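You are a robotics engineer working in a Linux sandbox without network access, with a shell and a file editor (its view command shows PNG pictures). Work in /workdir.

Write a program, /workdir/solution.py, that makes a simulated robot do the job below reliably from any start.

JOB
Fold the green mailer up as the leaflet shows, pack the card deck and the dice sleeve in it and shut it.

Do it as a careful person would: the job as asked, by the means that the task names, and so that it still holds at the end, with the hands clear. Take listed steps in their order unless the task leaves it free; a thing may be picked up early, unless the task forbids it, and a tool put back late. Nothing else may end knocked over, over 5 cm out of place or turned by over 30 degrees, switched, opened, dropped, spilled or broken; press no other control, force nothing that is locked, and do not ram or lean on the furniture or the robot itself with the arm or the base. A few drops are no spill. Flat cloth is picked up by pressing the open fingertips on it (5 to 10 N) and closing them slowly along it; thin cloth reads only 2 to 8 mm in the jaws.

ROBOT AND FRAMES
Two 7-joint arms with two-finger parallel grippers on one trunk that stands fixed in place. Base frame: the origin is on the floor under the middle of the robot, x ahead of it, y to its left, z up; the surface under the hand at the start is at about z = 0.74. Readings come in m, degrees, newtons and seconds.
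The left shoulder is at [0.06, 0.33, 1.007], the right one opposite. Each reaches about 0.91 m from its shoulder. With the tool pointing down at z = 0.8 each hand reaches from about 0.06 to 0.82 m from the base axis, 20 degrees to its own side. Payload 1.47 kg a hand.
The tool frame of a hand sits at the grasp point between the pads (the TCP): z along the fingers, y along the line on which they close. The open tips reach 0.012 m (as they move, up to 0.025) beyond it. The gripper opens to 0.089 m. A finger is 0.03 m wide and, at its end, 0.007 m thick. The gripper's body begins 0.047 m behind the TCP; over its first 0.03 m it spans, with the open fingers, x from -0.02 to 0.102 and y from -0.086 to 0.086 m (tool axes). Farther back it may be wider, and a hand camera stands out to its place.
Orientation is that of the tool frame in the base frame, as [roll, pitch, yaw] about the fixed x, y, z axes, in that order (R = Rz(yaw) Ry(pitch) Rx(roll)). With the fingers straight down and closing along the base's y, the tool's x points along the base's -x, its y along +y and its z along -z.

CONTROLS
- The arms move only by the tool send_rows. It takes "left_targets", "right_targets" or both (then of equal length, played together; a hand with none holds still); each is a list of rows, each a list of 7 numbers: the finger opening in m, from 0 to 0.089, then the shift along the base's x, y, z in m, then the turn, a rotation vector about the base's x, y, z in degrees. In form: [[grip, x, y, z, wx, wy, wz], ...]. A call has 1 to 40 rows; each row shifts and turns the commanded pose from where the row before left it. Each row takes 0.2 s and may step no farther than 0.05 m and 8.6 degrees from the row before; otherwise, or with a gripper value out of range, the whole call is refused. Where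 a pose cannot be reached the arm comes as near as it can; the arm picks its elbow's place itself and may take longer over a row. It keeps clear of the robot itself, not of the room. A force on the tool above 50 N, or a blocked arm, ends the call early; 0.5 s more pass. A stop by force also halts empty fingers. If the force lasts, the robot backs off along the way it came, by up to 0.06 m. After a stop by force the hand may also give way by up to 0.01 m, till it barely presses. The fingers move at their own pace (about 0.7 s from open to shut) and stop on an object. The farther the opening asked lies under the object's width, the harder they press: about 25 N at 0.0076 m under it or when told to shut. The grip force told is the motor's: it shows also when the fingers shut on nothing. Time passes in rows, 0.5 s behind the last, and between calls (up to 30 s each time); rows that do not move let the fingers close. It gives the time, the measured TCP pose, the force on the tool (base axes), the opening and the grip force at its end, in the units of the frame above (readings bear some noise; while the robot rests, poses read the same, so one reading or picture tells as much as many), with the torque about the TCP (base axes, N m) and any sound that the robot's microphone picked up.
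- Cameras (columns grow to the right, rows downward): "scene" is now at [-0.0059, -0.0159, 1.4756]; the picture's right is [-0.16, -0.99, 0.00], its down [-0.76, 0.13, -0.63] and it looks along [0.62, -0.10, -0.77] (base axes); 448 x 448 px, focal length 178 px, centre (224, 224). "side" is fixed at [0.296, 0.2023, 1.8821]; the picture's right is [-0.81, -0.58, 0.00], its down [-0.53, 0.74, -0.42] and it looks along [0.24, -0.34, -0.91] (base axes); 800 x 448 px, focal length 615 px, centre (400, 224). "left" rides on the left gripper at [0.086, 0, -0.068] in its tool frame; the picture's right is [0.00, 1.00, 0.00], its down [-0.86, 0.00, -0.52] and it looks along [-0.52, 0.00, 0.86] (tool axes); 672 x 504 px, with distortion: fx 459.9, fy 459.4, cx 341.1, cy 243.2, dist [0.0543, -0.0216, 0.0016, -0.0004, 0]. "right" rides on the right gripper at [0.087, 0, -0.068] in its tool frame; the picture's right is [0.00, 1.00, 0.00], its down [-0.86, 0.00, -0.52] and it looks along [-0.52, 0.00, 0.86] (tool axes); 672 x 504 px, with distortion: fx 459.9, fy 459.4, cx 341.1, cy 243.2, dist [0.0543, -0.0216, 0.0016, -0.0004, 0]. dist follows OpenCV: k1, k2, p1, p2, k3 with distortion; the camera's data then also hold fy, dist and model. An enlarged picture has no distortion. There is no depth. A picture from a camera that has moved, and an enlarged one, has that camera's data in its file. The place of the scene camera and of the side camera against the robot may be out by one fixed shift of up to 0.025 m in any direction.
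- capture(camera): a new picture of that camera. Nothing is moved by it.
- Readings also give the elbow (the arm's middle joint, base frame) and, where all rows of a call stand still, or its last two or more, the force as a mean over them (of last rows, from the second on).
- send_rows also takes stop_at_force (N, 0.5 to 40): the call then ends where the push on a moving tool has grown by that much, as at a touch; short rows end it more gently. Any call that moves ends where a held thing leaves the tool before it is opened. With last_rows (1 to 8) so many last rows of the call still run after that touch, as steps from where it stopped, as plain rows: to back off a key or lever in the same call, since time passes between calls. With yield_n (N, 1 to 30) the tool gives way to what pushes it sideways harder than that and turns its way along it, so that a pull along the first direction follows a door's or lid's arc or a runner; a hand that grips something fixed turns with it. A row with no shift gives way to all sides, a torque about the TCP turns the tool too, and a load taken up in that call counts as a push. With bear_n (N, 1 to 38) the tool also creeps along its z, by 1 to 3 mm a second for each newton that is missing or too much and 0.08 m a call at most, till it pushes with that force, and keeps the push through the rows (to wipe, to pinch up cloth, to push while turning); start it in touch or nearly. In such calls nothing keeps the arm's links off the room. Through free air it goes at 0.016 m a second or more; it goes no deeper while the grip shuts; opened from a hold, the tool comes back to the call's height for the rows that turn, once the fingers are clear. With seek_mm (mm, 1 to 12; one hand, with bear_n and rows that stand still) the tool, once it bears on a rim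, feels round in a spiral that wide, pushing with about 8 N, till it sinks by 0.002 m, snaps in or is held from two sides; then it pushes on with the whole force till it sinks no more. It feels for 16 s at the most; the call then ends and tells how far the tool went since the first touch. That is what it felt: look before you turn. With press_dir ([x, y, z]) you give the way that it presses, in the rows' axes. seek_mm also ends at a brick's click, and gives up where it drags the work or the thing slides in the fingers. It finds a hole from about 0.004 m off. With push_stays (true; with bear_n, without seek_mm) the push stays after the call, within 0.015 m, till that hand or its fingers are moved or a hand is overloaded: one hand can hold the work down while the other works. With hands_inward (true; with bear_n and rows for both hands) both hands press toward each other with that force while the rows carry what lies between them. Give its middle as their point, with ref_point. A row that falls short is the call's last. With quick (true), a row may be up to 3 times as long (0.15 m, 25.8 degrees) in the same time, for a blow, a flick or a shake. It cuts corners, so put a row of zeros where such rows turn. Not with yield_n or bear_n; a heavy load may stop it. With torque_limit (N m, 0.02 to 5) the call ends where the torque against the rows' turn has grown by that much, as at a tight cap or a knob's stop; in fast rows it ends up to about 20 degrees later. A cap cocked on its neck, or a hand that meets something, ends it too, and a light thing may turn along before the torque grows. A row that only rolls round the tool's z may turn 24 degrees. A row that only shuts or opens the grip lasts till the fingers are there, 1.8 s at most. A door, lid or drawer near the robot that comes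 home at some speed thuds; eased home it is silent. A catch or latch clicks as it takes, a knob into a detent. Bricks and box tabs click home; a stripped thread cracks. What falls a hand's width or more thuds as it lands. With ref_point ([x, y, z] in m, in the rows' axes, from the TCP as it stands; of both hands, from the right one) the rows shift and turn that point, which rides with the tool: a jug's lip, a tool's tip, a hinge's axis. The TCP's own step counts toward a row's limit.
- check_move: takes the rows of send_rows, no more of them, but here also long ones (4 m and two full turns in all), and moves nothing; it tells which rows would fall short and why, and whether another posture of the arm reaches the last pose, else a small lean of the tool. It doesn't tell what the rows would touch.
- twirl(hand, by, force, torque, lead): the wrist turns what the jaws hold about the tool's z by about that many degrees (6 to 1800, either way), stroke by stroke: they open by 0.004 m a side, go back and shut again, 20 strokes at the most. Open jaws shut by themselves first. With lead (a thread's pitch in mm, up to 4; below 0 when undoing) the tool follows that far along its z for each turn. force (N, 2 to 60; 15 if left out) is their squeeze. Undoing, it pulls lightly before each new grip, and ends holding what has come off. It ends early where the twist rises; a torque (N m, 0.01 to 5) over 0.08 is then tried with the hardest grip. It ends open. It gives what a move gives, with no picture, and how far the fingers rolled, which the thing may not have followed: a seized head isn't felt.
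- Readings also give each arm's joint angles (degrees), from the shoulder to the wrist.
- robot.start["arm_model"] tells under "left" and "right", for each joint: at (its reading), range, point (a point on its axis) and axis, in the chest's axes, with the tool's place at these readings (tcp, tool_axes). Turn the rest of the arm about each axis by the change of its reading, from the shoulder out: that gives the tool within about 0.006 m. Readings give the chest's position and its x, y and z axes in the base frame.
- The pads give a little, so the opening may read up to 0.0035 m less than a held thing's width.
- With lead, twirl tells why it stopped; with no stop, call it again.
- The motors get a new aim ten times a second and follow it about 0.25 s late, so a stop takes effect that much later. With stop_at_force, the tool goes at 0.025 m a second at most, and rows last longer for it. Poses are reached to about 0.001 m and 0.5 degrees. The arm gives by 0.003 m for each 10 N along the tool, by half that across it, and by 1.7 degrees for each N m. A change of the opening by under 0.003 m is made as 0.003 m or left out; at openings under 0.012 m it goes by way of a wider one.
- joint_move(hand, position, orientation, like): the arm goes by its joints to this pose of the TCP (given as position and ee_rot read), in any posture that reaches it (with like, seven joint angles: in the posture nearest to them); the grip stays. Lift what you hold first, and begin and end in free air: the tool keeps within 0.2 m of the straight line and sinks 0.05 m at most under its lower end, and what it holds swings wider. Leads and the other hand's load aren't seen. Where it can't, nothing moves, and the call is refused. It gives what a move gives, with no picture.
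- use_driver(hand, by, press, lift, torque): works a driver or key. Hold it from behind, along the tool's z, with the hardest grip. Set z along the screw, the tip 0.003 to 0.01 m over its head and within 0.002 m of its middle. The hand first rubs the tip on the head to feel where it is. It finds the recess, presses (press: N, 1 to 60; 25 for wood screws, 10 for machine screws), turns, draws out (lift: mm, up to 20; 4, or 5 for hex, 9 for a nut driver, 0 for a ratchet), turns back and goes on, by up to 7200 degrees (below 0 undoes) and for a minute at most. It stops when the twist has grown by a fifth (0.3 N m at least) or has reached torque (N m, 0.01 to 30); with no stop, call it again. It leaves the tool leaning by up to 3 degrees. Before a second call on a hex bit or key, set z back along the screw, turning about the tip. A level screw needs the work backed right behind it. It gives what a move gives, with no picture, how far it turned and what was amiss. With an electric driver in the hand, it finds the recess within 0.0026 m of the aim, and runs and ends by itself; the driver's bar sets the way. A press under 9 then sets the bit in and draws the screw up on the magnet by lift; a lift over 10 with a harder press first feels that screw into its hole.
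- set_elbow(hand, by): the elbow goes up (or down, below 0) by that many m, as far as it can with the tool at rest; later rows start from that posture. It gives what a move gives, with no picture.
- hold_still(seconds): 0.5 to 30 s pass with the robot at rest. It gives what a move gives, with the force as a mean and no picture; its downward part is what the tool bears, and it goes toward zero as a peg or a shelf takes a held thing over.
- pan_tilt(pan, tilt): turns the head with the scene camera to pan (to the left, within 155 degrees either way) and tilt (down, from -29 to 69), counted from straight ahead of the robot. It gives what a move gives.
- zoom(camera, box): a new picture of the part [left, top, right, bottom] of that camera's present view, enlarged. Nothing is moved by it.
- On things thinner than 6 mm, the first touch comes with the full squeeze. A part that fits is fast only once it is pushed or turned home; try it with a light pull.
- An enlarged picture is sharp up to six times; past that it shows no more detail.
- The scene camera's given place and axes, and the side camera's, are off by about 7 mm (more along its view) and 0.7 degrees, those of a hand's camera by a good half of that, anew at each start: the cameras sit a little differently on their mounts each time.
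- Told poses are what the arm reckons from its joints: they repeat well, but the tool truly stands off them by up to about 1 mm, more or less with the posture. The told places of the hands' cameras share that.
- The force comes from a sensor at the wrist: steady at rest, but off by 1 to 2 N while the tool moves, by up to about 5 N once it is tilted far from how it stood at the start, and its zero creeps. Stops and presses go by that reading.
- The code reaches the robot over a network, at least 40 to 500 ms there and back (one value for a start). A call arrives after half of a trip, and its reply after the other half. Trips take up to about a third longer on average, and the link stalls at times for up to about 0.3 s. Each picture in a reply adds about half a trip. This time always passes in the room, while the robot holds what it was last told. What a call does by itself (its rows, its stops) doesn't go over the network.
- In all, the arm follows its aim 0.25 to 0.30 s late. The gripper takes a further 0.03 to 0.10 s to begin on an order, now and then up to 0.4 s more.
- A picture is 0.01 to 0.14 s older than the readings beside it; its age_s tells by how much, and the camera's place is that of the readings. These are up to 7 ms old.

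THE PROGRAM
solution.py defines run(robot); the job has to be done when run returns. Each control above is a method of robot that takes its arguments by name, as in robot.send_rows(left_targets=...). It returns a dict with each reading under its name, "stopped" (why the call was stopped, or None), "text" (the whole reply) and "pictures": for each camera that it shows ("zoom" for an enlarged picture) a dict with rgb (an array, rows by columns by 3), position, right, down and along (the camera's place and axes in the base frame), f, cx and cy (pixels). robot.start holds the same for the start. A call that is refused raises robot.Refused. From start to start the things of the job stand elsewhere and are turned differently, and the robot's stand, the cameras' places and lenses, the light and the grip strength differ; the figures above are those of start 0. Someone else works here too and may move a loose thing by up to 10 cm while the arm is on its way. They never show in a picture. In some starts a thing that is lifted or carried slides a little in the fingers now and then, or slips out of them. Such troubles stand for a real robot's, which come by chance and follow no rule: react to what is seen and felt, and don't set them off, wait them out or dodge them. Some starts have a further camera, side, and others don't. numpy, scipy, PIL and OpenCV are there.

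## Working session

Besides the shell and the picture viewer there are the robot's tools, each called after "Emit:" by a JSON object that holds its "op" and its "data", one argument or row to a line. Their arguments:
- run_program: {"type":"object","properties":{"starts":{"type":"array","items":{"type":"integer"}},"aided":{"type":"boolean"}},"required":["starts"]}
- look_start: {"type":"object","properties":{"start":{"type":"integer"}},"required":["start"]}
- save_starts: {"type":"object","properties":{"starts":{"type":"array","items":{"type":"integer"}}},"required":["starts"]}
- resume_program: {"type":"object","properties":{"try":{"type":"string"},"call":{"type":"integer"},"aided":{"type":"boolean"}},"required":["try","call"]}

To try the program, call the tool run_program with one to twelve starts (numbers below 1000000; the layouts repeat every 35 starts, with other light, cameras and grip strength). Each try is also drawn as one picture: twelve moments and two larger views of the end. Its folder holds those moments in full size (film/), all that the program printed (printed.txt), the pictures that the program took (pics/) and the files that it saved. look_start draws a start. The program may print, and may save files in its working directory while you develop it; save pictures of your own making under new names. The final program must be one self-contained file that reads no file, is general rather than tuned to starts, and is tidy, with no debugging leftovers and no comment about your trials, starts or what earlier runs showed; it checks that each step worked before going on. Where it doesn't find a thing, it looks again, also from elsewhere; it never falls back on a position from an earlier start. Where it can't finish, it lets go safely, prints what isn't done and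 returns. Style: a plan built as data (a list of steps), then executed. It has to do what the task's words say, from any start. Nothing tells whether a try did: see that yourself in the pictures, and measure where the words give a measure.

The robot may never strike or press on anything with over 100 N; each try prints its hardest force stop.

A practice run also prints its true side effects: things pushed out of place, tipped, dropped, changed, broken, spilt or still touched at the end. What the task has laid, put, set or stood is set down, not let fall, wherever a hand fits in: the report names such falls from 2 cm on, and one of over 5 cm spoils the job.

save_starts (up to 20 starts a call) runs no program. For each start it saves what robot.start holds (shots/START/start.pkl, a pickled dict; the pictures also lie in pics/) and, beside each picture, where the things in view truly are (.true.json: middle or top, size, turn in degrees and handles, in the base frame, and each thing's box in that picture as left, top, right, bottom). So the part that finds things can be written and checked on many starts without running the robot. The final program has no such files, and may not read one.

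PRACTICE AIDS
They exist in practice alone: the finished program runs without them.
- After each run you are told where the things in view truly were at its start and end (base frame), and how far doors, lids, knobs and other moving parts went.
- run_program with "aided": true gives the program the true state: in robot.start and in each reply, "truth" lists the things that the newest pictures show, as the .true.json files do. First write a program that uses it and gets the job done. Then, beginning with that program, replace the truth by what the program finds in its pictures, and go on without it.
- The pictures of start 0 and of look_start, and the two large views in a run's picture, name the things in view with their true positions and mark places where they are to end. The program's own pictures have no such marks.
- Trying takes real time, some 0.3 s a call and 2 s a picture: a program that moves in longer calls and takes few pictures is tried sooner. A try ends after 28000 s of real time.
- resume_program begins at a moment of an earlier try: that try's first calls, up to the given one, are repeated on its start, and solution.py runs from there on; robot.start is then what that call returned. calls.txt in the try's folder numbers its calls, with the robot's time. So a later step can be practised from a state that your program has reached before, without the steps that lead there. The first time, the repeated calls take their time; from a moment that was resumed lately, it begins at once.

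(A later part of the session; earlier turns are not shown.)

```bash
cd /workdir && wc -l src/*.py && ls runs 2>/dev/null | tail -5; ls
```

```text
  223 src/a_geo.py
  179 src/b_arms.py
  241 src/c_eyes.py
  150 src/d_job.py
  656 src/e_steps.py
   61 src/f_run.py
 1510 total
060_start111
060_start112
060_start113
060_start114
061_start44
dev
log.txt
pics
runs
shots
solution.py
src
start0
```

```bash
cd /workdir && cat src/e_steps.py
```

```text
# ---------------------------------------------------------------- holds on the mailer

def front_grip(mailer, side, height=34, opening=0, inside=0, camera=OUTWARD):
    """The jaws across the front wall, from over its free edge."""
    return mailer.frame("front") @ tool((48, -53.5 - height, inside), (-0.25, 1, 0), camera, opening, side=side)


def side_grip(pose, side, height):
    """The jaws across a side wall, leaning away from the lid."""
    return pose @ tool((88.3, 2, height), (0, 0.14, -1), (0, -1, 0), side=side)


def hold_front(job, side, height=34, then=()):
    """Pinches the standing front wall and sets it upright; `then` are the states to which it is to go."""
    arms, mailer = job.arms, job.mailer
    job.look()
    grips = [front_grip(state, side, height) for state in (mailer, *then)]
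    arms.swing(side, front_grip(mailer, side, 120), *grips, opening=32)
    job.confirm(-side)
    arms.go(side, grips[0], step=15, hold=1)
    job.pinch(side, "front")
    job.glide({"front": max(88, mailer.angle["front"])})


def hold_side(job, side):
    """Pinches a side wall that is locked, or else both its ears, which then keep the other walls square."""
    arms, mailer, pose = job.arms, job.mailer, job.mailer.pose
    arms.swing(side, side_grip(pose, side, 130), side_grip(pose, side, 12), opening=32)
    job.confirm(-side)
    assisted = not mailer.locked
    if assisted:
        raise_back(job, -side)
    arms.go(side, side_grip(pose, side, 90))
    arms.go(side, side_grip(pose, side, 35 if side in mailer.locked else 22), step=15, hold=1)
    job.pinch(side, "floor", *((4.5, 9.5) if side in mailer.locked else (1, 4)))
    mailer.angle.update({("front ear", side): 90, ("back ear", side): 90})
    if assisted:
        job.let_go(-side)
    if assisted and mailer.angle["front"] < 84:
        arms.go(side, side_grip(pose, side, 2), step=2, hold=2)
        arms.relieve(side, 4)
    mailer.angle["front"] = 90


def raise_back(job, side):
    """Holds the back wall upright by an ear, or by a wing where a curled side flap covers the ear."""
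    if job.mailer.curled(side):
        panel, (u, v), along, camera = ("wing", side), (105, 175), (-1, -0.5, 0), (0, 1, 0)
    else:
        panel, (u, v), along, camera = ("back ear", side), (117.3, 86.5), (-0.45, -1, 0), OUTWARD

    def grip(above):
        return job.mailer.frame(panel) @ tool((u, v + above, 0), along, camera, side=side)

    job.arms.swing(side, grip(70), grip(0), opening=24)
    job.arms.go(side, grip(0), step=15, hold=2)
    job.pinch(side, panel)
    job.glide({"back": 91, "lid": 0}, hold=3)


def carry(job, side, goal):
    """Carries the held mailer just clear of the table, sets it down by feel and lets go."""
    arms, lifted = job.arms, shift(0, 0, 6)
    job.glide(pose=lifted @ job.mailer.pose)
    job.glide(pose=lifted @ goal)
    arms.go(side, shift(0, 0, -24) @ arms.aim[side], step=2, touch=4)
    arms.relieve(side)
    job.mailer.pose = goal
    job.let_go()


def put_at(job, goal, side=LEFT):
    """Brings the mailer to a place by its front wall, unless it stands there."""
    for _ in range(4):
        job.look()
        distance, angle = apart(job.mailer.pose, goal)
        if distance < 25 and angle < 8:
            return
        hold_front(job, side, 40, [Mailer(goal, job.mailer.angle)])
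        carry(job, side, goal)
    raise Trouble("the mailer does not stay where it is put")


def bench(job):
    """Where the blank lies clear of the table's edge and of the leaflet."""
    return on_table(np.clip(480, job.edge + 100, job.edge + 160), 0, -90)


# ---------------------------------------------------------------- front wall, back wall and ears

def drag_to_edge(job):
    """Slides the blank with two finger tips until its front wall hangs over the table's edge."""
    arms, mailer = job.arms, job.mailer

    def tips(pose, height):
        return {s: (tool(apply(pose, (s * 120, 10, height)), (0, s * 0.12, -1), facing(s, 35)), 0) for s in SIDES}

    for _ in range(6):
        job.edge = table_edge(job.look()) or job.edge
        start, goal = mailer.pose, on_table(job.edge + 76, 0, -90)
        u, v, _ = apply(np.linalg.inv(goal), start[:3, 3])
        distance, angle = apart(start, goal)
        if abs(u) < 30 and abs(v) < 10 and angle < 4:
            return
        count = int(max(distance / 10, angle / 4)) + 2
        way = [tips(between(start, goal, 1.1 * k / count), -6) for k in range(count + 1)]
        for s in SIDES:
            arms.swing(s, tips(start, 140)[s][0], way[0][s][0], way[-1][s][0])
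        arms.play([tips(start, 10)], hold=2)
        arms.play(way[:1], step=4)
        arms.play(way[1:] + [tips(between(start, goal, 1.1), 30)])
    raise Trouble("the blank does not slide to the table's edge")


def fold_front(job):
    """One hand holds the blank down; the other lifts the overhanging wall, pinches it and creases it."""
    arms, mailer = job.arms, job.mailer

    def bent():
        return [Mailer(mailer.pose, {"front": a}) for a in (90, 120, 146, 120)] + [Mailer(bench(job), {"front": 88})]

    if mailer.angle["front"] > 45:
        hold_front(job, LEFT, then=bent())
    else:
        drag_to_edge(job)
        pose = mailer.pose

        def weight(height):
            return pose @ tool((62, 30, height), (-0.25, 0, -1), (1, 0, 0), 89)

        def lifter(v, height):
            """The pad of the front finger of the open jaws, under the wall."""
            return pose @ tool((50, v, height), (-0.25, 0.28, -1), INWARD, 80, across=-40, back=14, side=LEFT)

        arms.swing(RIGHT, weight(120), weight(0))
        job.confirm(LEFT)
        arms.go(RIGHT, weight(25), opening=89)
        arms.go(RIGHT, weight(-2), step=10)
        arms.swing(LEFT, lifter(-135, 150), lifter(-117, 0),
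                   *(front_grip(state, LEFT, camera=INWARD) for state in [Mailer(pose, {"front": 72}), *bent()]))
        arms.go(LEFT, lifter(-128, 30), lifter(-128, 0), lifter(-117, 0), opening=80)
        arc = zip(np.linspace(58, 61, 12), np.linspace(6.5, 78, 12))
        arms.go(LEFT, *(lifter(-53.5 - radius * cosd(a), radius * sind(a)) for radius, a in arc), step=5)
        mailer.angle["front"] = 72
        arms.go(LEFT, front_grip(mailer, LEFT, 40, 40, 15, INWARD), opening=40)
        arms.go(LEFT, front_grip(mailer, LEFT, camera=INWARD), opening=24, step=6, hold=2)
        job.pinch(LEFT, "front")
        arms.back_off(RIGHT, 60)
        arms.go(RIGHT, pose @ tool((260, 60, 220), (-0.4, 0, -1), (1, 0, 0), 89))
    job.glide({"front": 146})
    arms.wait(CREASING)
    job.glide({"front": 88})
    carry(job, LEFT, bench(job))


def fold_back(job):
    """Tips the blank to get a finger under the right back ear, and creases the back wall by that ear."""
    arms, mailer, ear = job.arms, job.mailer, ("back ear", RIGHT)
    put_at(job, bench(job))
    hold_front(job, LEFT)
    job.look()
    pose = mailer.pose
    tipped = pose @ turn((0, 1, 0), -10, (-136, 0, 0))
    seat = tool((102, 78, 0), (-cosd(25), -sind(25), 0), (0, 1, 0))
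    grip = Mailer(tipped, {ear: 30}).frame(ear) @ seat
    stages = [{"back": 80, ear: 0}, {"back": 110, ear: -15}, {"back": 146, ear: -35}]
    lowest = apply(grip, [(x, y, finger_reach(60)) for x in (-15.5, 15.5) for y in (-36.5, 36.5)])[:, 2].min()

    def scoop(out, height):
        return shift(*pose[:3, 0] * out + (0, 0, TABLE + 2 + height - lowest)) @ grip

    arms.swing(RIGHT, scoop(60, 130), grip, *(Mailer(pose, stage).frame(ear) @ seat for stage in stages))
    job.glide(pose=tipped)
    arms.go(RIGHT, scoop(45, 0), opening=60)
    arms.go(RIGHT, scoop(-12, 0), step=10)
    mailer.angle[ear] = 30
    arms.go(RIGHT, grip, opening=24, step=8, hold=2)
    job.pinch(RIGHT, ear)
    job.glide({"back": 20, ear: 35}, pose=pose)
    job.let_go(LEFT)
    arms.go(LEFT, shift(0, 230, 30) @ arms.aim[LEFT])
    for stage in stages:
        job.glide(stage, hold=10 if stage is stages[-1] else 0)
    job.glide({"back": 79, ear: 0})


def fold_ears(job, side):
    """A finger tip sweeps each ear of a side round until it lies almost flat on its wall."""
    arms, mailer = job.arms, job.mailer
    put_at(job, bench(job))
    hold_front(job, -side)
    pose = mailer.pose
    # Each way is a list of the finger tip's (u, distance from the middle along v, z).
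    for ear, v_sign, along, camera, way in (
        ("back ear", 1, (-0.7, 0.3, -1), (1, -1.2, 0),
         [(175, 70, 90), (160, 88, 26), (126, 84, 22), (128, 53, 21), (117, 31, 21), (101, 20, 22), (82, 18, 22),
          (67, 25, 22), (57, 37, 22), (62, 14, 24), (62, 8, 100)]),
        ("front ear", -1, (-0.3, 0, -1), (1, 0, 0),
         [(126, 90, 110), (126, 85, 24), (125, 73, 24), (128, 53, 24), (122, 34, 24), (104, 20, 25), (85, 16, 25),
          (67, 23, 25), (57, 33, 25), (62, 14, 24), (62, 8, 100)]),
    ):
        poses = [pose @ tool((u, v_sign * v, z), along, camera, side=side) for u, v, z in way]
        if v_sign > 0:
            arms.swing(side, shift(0, 0, 60) @ poses[0], *poses, opening=0)
        arms.go(side, *poses[:3])
        arms.go(side, *poses[3:9], step=8, hold=8)
        if v_sign > 0:
            arms.wait(15)   # this wall gives way, and an ear that springs back too far wedges the side flap
        arms.go(side, *poses[9:])
        mailer.angle[ear, side] = 87
    mailer.angle["back"] = min(66, mailer.angle["back"])


# ---------------------------------------------------------------- side walls

def wall_mark(pose, side, u, z, lean=0, opening=0, across=0):
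    """The hand over a side of the mailer, leaning outward, the tip of its inner finger at (u, z)."""
    along = (-sind(lean), 0.14, -cosd(lean))
    return pose @ tool((u, 0, z), along, FORWARD, opening, opening / 2 + across, side=side), opening


def curl_flap(job, side, sweep):
    """Tips the mailer to get under a flat side flap, lifts it, and bends it over close to its ridge."""
    pose = job.mailer.pose
    job.glide(pose=pose @ turn((0, 1, 0), -8 * side, (-91 * side, 0, 0)))
    sweep((240, 10, 45), (205, 10, 45), step=15)
    sweep((198, 27, 45), step=8)
    job.glide(pose=pose)
    sweep((180, 50, 45), (155, 66, 42), (125, 74, 38), (100, 73, 36), step=8)
    bends = ((20, 32), (45, 26), (65, 18), (80, 10))
    sweep(*((90.5 - 14 * sind(bend), 62.5 + 14 * cosd(bend), lean, 0, 7) for bend, lean in bends), step=3)
    sweep((78, 64, 10, 0, -7), (77, 56, 10, 0, -7), step=3, hold=2)
    sweep((73, 66, 8, 0, -7), (62, 72), step=4)
    sweep(*((62, 72, 0, opening) for opening in range(13, 64, 5)), hold=2)
    sweep((60, 65, 10, 62), (55, 62, 8, 52), step=5, hold=2)


def gather_flap(job, side, sweep):
    """Gets the jaws round a side flap, whether flat or sprung back, and closes them in on its two walls."""
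    if job.mailer.curled(side):
        height = np.clip(62 * sind(job.mailer.angle["outer", side]) + 14, 42, 68)
        sweep((190, 110, 45, 44), (160, height, 45, 44), step=15)
        sweep((104, height, 45, 44), (94, 67, 45, 44), (82, 68, 36, 44), (71, 66, 26, 44), (60, 63, 15, 44), step=5)
    else:
        curl_flap(job, side, sweep)
    for point in ((51, 60, 6, 44), (50, 55, 5, 44), (52, 42, 3, 40.5), (61, 31, 1, 31), (70, 25, 0, 22)):
        sweep(point, step=5, hold=2)
        require(job.arms.push(side) < 13, "the side flap is in the fingers' way")


def seat_tabs(job, side, sweep):
    """Squeezes a side's two walls together and pushes them down until both tabs have clicked."""
    arms, pose = job.arms, job.mailer.pose
    sweep((75, 26, 0, 17), (79, 31, 0, 13), (82, 35, 0, 8), step=2, hold=2)
    sweep((88, 37), hold=3)
    job.pinch(side, "floor", 4.5, 12)
    for height in (22, 17, 13, 9, 5):
        if arms.clicks < 2 and arms.push(side) < 36:
            sweep((88, height), step=2, hold=1)
    arms.relieve(side)
    arms.jaws(side, 20)
    del job.holds[side]
    sweep((78, 90, 0, 20))
    for v in (0, 20, -20):
        for height in (90, 68, 62, 59, 56, 53, 50, 68):
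            if arms.clicks < 2:
                mark = wall_mark(pose @ shift(0, v, 0), side, 88, height)
                arms.trace(side, mark, step=15 if height > 65 else 3, hold=1)
    sweep((88, 110, 0, arms.grip[side]))
    arms.go(side, shift(0, -side * 90, 60) @ arms.aim[side])


def roll_side(job, side):
    """Rolls a side flap up and over its ears and locks it in the floor, while the other hand holds the far side."""
    arms, mailer = job.arms, job.mailer
    if side in mailer.locked:
        return
    put_at(job, on_table(510, -70 * side, -90 + 22 * side), side)
    hold_side(job, -side)
    job.look()
    require(mailer.angle["back"] > 83, "the back wall has fallen back")
    pose, standing = mailer.pose, mailer.angle["outer", side] > 82

    def sweep(*way, **how):
        arms.trace(side, *(wall_mark(pose, side, *point) for point in way), **how)

    way = ((245, 130, 45), (240, 8, 45), (100, 73, 36), (50, 60), (88, 18))
    arms.swing(side, *(wall_mark(pose, side, *point)[0] for point in way), opening=0)
    if standing:
        sweep((72, 110, 0, 32), (72, 35, 0, 32), step=15)
    else:
        arms.clicks = 0
        gather_flap(job, side, sweep)
    seat_tabs(job, side, sweep)
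    require(arms.clicks or standing, "the tabs did not click into their slots")
    mailer.locked.add(side)
    mailer.angle.update({(panel, side): 90 for panel in ("outer", "ridge", "inner", "front ear", "back ear")})


# ---------------------------------------------------------------- deck and dice

def hover(job, item):
    """Brings a hand over an item until its camera sees it there; gives the hand, its azimuth and its grip."""
    arms = job.arms
    side = LEFT if item.pose[1, 3] > 0 else RIGHT
    job.stand_by(-side)
    x, y, _ = item.pose[:3, 3] - arms.kinematics[side].points[0]
    azimuth, item.seen = max(math.degrees(math.atan2(-side * y, x)), 10) - 60, False
    for attempt in range(5):
        azimuth = wrap(-side * yaw_of(item.pose), 180, azimuth - 90)
        grip = reachable_grip(job, side, item, azimuth)
        above = shift(0, 0, 110) @ grip
        distance, angle = apart(arms.aim[side], above)
        if attempt and distance < 8 and angle < 6:
            return side, azimuth, grip
        if attempt == 0 or angle > 30:
            arms.swing(side, above, grip)
        arms.go(side, above, opening=min(89, item.width + 40), hold=2)
        item.seen = locate_item(item, [job.eyes.view(NAME[side])], around(item.pose, 120, 5))
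        if not item.seen:
            break
    return None


def find(job, item):
    """Looks for an item where it was last, then all over the table, and ends with a hand over it."""
    approach = item.seen and hover(job, item)
    for views, area in () if approach else job.vantages():
        if locate_item(item, views, area, close=False):
            beside_tray = not job.mailer.locked or apart(item.pose, job.mailer.pose)[0] > 100
            approach = beside_tray and hover(job, item)
        if approach:
            break
    require(approach, f"the {item.name} is not to be found")
    return approach


def take(job, side, item, grip, lift=40):
    """Takes an item across its width and lifts it; gives the hand's pose on the item."""
    arms = job.arms
    arms.go(side, shift(0, 0, 110) @ grip, shift(0, 0, 30) @ grip)
    arms.go(side, grip, step=5, hold=1, touch=10)
    require(apart(arms.pose(side), grip)[0] < 6, f"the fingers came down on the {item.name}")
    arms.go(side, grip)
    job.pinch(side, item, item.width - 7, item.width + 5, item.width - 10)
    item.way_back = [shift(0, 0, lift) @ grip]
    arms.go(side, *item.way_back, step=15)
    require(arms.opening(side) > item.width - 8, f"the {item.name} slipped out")
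    return np.linalg.inv(item.pose) @ grip


def reachable_grip(job, side, item, azimuth):
    """The most upright grip on an item that the arm reaches."""
    ahead = facing(side, azimuth)
    across = np.cross(DOWN, ahead)
    place = item.pose[:3, 3] + ahead * (12 if item is job.deck else 0)
    out = unit((place - job.arms.kinematics[side].points[0]) * (1, 1, 0))
    for pitch, roll in ((0, 0), (10, 0), (15, 5), (25, 10), (35, 13)):
        along = DOWN + ahead * np.sign(ahead @ out) * sind(pitch) + across * np.sign(across @ out) * sind(roll)
        height = max(6, 2 + 15 * sind(pitch) + (item.width / 2 + 14) * sind(roll))
        grip = tool(place + (0, 0, height), along, ahead, item.width)
        if job.arms.kinematics[side].posture([shift(0, 0, 110) @ grip, grip])[1] > 10:
            return grip
    raise Trouble(f"the {item.name} is out of reach")


def swivel(side, start, azimuth, goal, goal_azimuth):
    """Poses from start to goal that turn the wrist the way that keeps it within its range."""
    twist = -side * (goal_azimuth - azimuth)
    count = 1 + int(abs(twist) / 45)
    untwisted = pose_of(turn((0, 0, 1), -twist)[:3, :3] @ goal[:3, :3], goal[:3, 3])
    poses = [between(start, untwisted, k / count) for k in range(1, count + 1)]
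    return [turn((0, 0, 1), twist * k / count, pose[:3, 3]) @ pose for k, pose in enumerate(poses, 1)]


def bring(job, side, item, *way):
    """Carries the held item along a way, by which it can also be brought back."""
    item.way_back, item.seen = [*way[::-1], *item.way_back], False
    job.arms.go(side, *way, hold=1)
    require(job.arms.opening(side) > item.width - 8, f"the {item.name} slipped out")


def set_down(job, side, item, goal):
    """Lowers the held item until it rests, and lets go."""
    arms = job.arms
    arms.go(side, shift(0, 0, -2) @ goal, step=5, hold=1, touch=7)
    require(arms.pose(side)[2, 3] < goal[2, 3] + 18, f"something is in the way of the {item.name}")
    arms.jaws(side, item.width + 8)
    del job.holds[side]
    item.seen = True
    arms.go(side, shift(0, 0, 70) @ arms.aim[side], step=15)


def clear_away(job, item):
    """Puts an item aside where the blank will not sweep it along."""
    side, _, grip = find(job, item)
    if abs(item.pose[1, 3]) > 390:
        return
    hold = take(job, side, item, grip)
    place = on_table(max(470, job.edge + 110), -410 * side, yaw_of(item.pose), 0)
    bring(job, side, item, shift(0, 0, 40) @ place @ hold)
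    set_down(job, side, item, place @ hold)
    item.pose = place


def in_tray(job, item):
    """Whether an item is seen to lie in the tray."""
    views, tray, before = job.look(), job.mailer.pose, item.pose
    item.pose = berth(job, item)[0]
    if not locate_item(item, views, around(tray, 70, 4)):
        item.pose = before
        return False
    return all(abs(apply(np.linalg.inv(tray), item.pose[:3, 3])[:2]) < (80, 50))


def berth(job, item, side=RIGHT):
    """Where an item is to lie, the deck on the tray's floor and the dice across it, and the hand's pose on it."""
    pose = job.mailer.pose
    if item is job.deck:
        return pose @ shift(0, 3, 0.75) @ turn((0, 0, 1), 90), pose @ tool((0, -9, 6.75), DOWN, FORWARD, item.width)
    return pose @ shift(0, -14, 20.5), pose @ tool((0, -14, 26.5), (0, 0.11, -1), INWARD, item.width, side=side)


def fetch(job, item):
    """Takes an item from the table and brings it into the tray from the side, in front of the open lid."""
    pose = job.mailer.pose
    side, azimuth, grip = find(job, item)
    hold = take(job, side, item, grip)
    goal = shift(0, 0, hold[2, 3] + finger_reach(item.width) * hold[2, 2] - 6) @ berth(job, item, side)[1]
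    lift, goal_azimuth = (shift(0, 0, 75), -150) if item is job.deck else (shift(0, 0, 55), -60)
    forward = shift(*-20 * pose[:3, 1])
    beside = shift(*side * 270 * pose[:3, 0]) @ forward @ lift @ turn((0, 0, 1), -side * 30, goal[:3, 3]) @ goal
    raised = shift(0, 0, 75) @ grip
    bring(job, side, item, raised, *swivel(side, raised, azimuth, beside, goal_azimuth - side * (yaw_of(pose) + 90)))
    job.confirm(-side)
    bring(job, side, item, forward @ lift @ goal, lift @ goal)
    set_down(job, side, item, goal)
    job.arms.go(side, shift(0, 0, 40) @ forward @ forward @ job.arms.aim[side])


def regrip(job, item):
    """Lifts an item that lies askew in the open tray just a little and sets it down in its berth."""
    place, goal = berth(job, item)
    twist = turn((0, 0, 1), wrap(yaw_of(item.pose) - yaw_of(place), 180), place[:3, 3])
    grip = shift(*difference(place, item.pose)[0]) @ twist @ goal
    job.arms.swing(LEFT, shift(0, 0, 110) @ grip, grip, goal, opening=item.width + 14)
    take(job, LEFT, item, grip, lift=14)
    bring(job, LEFT, item, shift(0, 0, 14) @ goal)
    set_down(job, LEFT, item, goal)


def reach_under_tuck(job, item):
    """Leans in between the front wall and the folded tuck, and brings the top item back to the middle."""
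    arms, tray = job.arms, job.mailer.pose

    def way_to(spot):
        return [tray @ spot @ tool((0, -ahead, height), (0, sind(lean), -cosd(lean)), (1, 0, 0), 35)
                for ahead, height, lean in ((50, 76, 24), (0, 76, 24), (0, 52, 21), (0, 32, 15))]

    place = np.linalg.inv(tray) @ item.pose
    (u, v), skew = place[:2, 3], wrap(yaw_of(place), 180)
    way_in = way_to(shift(u / 2, v - u / 2 * sind(skew) + 1, 0) @ turn((0, 0, 1), skew))
    way_out = way_to(shift(-u / 2, -12, 0))[::-1]
    arms.swing(LEFT, *way_in, *way_out, opening=35)
    arms.go(LEFT, *way_in[1:], step=5, hold=1, touch=10)
    arms.jaws(LEFT, item.width - 6)
    arms.go(LEFT, way_in[-1] @ shift(0, 0, -14), way_out[0] @ shift(0, 0, -14), step=5)
    arms.go(LEFT, way_out[0], step=5, hold=1, touch=7)
    arms.jaws(LEFT, 35)
    arms.go(LEFT, *way_out[1:], step=8)


def settle(job, item, move):
    """Sees that an item lies in the tray, and moves it until it leaves room for the wings and the tuck."""
    for _ in range(4):
        require(in_tray(job, item), f"the {item.name} does not lie in the tray")
        u, v, _ = apply(np.linalg.inv(job.mailer.pose) @ item.pose, item.faces["top"]).T
        if abs(u).max() < 68 and -48 < v.min() and v.max() < 57:
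            return
        job.stand_by(RIGHT)
        move(job, item)
    raise Trouble(f"the {item.name} does not stay in its place")


def retrieve(job, item):
    """Moves the tray away from an item that is lost, perhaps right beside it, and puts the item aside."""
    away = RIGHT if item.pose[1, 3] > 0 else LEFT
    put_at(job, shift(0, -150 * away, 0) @ HOME, away)
    clear_away(job, item)


def pack(job, item):
    """Lays an item in its berth in the tray."""
    outside = not in_tray(job, item)
    if outside and not item.seen:
        retrieve(job, item)
    put_at(job, HOME)
    if outside:
        fetch(job, item)
    settle(job, item, regrip)


# ---------------------------------------------------------------- the lid

# The angles at which the lid's flaps pass into the tray.
FLAPS = {"tuck": (55, 110), ("wing", LEFT): (86, 125), ("wing", RIGHT): (86, 125)}


def wing_mark(pose, side, u, v, opening=0, z=98):
    """The hand from the side, the upper corner of its front finger's tip at (u, v, z)."""
    camera = unit((1, 0, -1))
    return pose @ tool((u, v, z) + 15.5 * camera, (-1, 0, -1), camera, opening, opening / 2, side=side), opening


def squeeze_wing(job, side):
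    """Sweeps a wing forward and squeezes it flat on the lid, so that it springs back to a right angle."""
    arms, pose = job.arms, job.mailer.pose

    def sweep(*way, **how):
        arms.trace(side, *(wing_mark(pose, side, *point) for point in way), **how)

    way = ((170, 85, 0, 150), (115, 72), (55, 53))
    arms.swing(side, *(wing_mark(pose, side, *point)[0] for point in way), opening=0)
    sweep((150, 80), (115, 76), hold=1)
    sweep((115, 62), (111, 46), (100, 33), (90, 27), step=5)
    sweep((90, 27, 34), hold=3)
    sweep((78, 24, 34), (66, 27, 31), step=5, hold=1)
    sweep((56, 36, 22), (53, 44, 13), (53, 52.5), step=4, hold=10)
    job.pinch(side, "lid", 3.5, 10)
    job.mailer.angle["wing", side] = 172


def release_wing(job, side):
    """Lets a squeezed wing rise and draws the hand out sideways."""
    pose = job.mailer.pose
    job.arms.trace(side, wing_mark(pose, side, 55, 27, 32), step=8)
    job.arms.trace(side, wing_mark(pose, side, 125, 27, 32, 115), step=15)
    del job.holds[side]
    job.mailer.angle["wing", side] = 97


def fold_tuck(job):
    """The left hand sweeps the tuck forward and down while the right one holds the lid."""
    arms, pose = job.arms, job.mailer.pose

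    def mark(ahead, above, opening=0):
        """The tip of the front finger, counted from the tuck's crease."""
        return pose @ tool((-15, 53.5 - ahead, 166 + above), (0.1, 0, -1), (-1, 0, 0), opening, -opening / 2), opening

    def sweep(*way, **how):
        arms.trace(LEFT, *(mark(*point) for point in way), **how)

    arms.swing(LEFT, mark(-30, 80)[0], mark(30, -30, 34)[0], opening=0)
    sweep((-24, 35), hold=1)
    sweep((-8, 35), (10, 31), (24, 19), (30, 8), step=5)
    sweep((30, 8, 37), hold=3)
    sweep((33, -5, 37), (29, -18, 33), step=5, hold=1)
    sweep((24, -23, 28), step=4, hold=4)
    sweep((30, -20, 34), (30, 45, 34), step=10)
    job.mailer.angle["tuck"] = 70


def fold_flaps(job):
    """Folds the right wing and holds the lid by it; then the tuck, and last the left wing, which would block it."""
    mailer = job.mailer

    def unfolded(flap):
        return mailer.angle[flap] < FLAPS[flap][0]

    if not any(map(unfolded, FLAPS)):
        return
    put_at(job, HOME)
    hold_front(job, LEFT, 46)
    squeeze_wing(job, RIGHT)
    job.let_go(LEFT)
    job.arms.go(LEFT, shift(-40, 80, 40) @ job.arms.aim[LEFT])
    job.look()
    for _ in range(3):
        if unfolded("tuck"):
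            fold_tuck(job)
            job.look("tuck")
    if unfolded(("wing", LEFT)):
        squeeze_wing(job, LEFT)
    for side in sorted(job.holds):
        release_wing(job, side)


def shut_lid(job):
    """The right hand steadies the tray; the left one, astride the lid's edge, steers the tuck in."""
    arms, mailer = job.arms, job.mailer
    if mailer.angle["lid"] > 66:
        return
    job.look()
    pose = mailer.pose

    def lid(angle):
        return pose @ turn((1, 0, 0), angle, (0, 53.5, 62))

    def weight(height):
        """Both finger tips on the right wall's ridge."""
        camera = np.array([cosd(18), 0, -sind(18)])
        return pose @ tool((87.5, -10, height) + 15.5 * camera, (-sind(18), 0, -cosd(18)), camera, 50)

    def astride(angle, corner=66):
        """One finger behind the lid and one on the tuck, which they keep bent in to `corner` degrees."""
        lean = lerp(8, 56, angle / 70)
        depth = 28 * cosd(corner - lean)
        opening = 28 * sind(corner - lean) + depth * sind(lean) / cosd(lean) + 2
        at = (-10, 54.5, 166 - depth / cosd(lean))
        return lid(angle) @ tool(at, (0, -sind(lean), -cosd(lean)), (-1, 0, 0), opening, opening / 2), opening

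    def presser(angle):
        """The rear finger on the middle of the lid, the front one clear of the tuck."""
        at = apply(np.linalg.inv(pose) @ lid(angle), (-10, 54.5, 117))
        return pose @ tool(at, DOWN, (-1, 0, 0), 72, 36)

    arms.swing(RIGHT, weight(120), weight(58), opening=50)
    job.confirm(LEFT)
    arms.go(RIGHT, weight(70), step=15)
    arms.go(RIGHT, weight(58), step=3, hold=1)
    angles = np.linspace(max(mailer.angle["lid"], 0), 70, 21)
    first, opening = astride(angles[0])
    arms.swing(LEFT, first @ shift(0, 0, -50), first, astride(70)[0], presser(90), opening=opening + 16)
    arms.go(LEFT, first @ shift(0, 0, -25))
    arms.go(LEFT, first, step=5)
    arms.jaws(LEFT, opening)
    arms.trace(LEFT, *(astride(a) for a in angles[1:]), hold=2)
    arms.trace(LEFT, (between(arms.aim[LEFT], presser(70), 0.5), 59), (presser(70), 72), hold=1)
    arms.go(LEFT, *(presser(a) for a in (78, 85, 90, 95)), step=3, hold=50)
    mailer.angle.update({"lid": 90, "tuck": 90})
    arms.go(RIGHT, weight(66), step=2)
    arms.back_off(RIGHT, 80)
    arms.go(LEFT, shift(0, 0, 10) @ arms.aim[LEFT], step=2)
    arms.back_off(LEFT, 50)


def press_lid(job):
    """Presses the lid's front edge home if it has sprung back."""
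    arms = job.arms

    def tip(height):
        return job.mailer.pose @ tool((0, -38, height), DOWN, (-1, 0, 0))

    for _ in range(3):
        if job.mailer.angle["lid"] >= 90:
            return
        job.stand_by(RIGHT)
        arms.swing(LEFT, tip(120), tip(55), opening=0)
        arms.go(LEFT, tip(100))
        arms.go(LEFT, tip(52), step=3, hold=1, touch=32)
        arms.wait(15)
        arms.go(LEFT, shift(0, 0, 16) @ arms.aim[LEFT], step=2)
        arms.go(LEFT, tip(120))
        job.mailer.angle.update({"lid": 90, "tuck": 90})
        job.look("lid")
```

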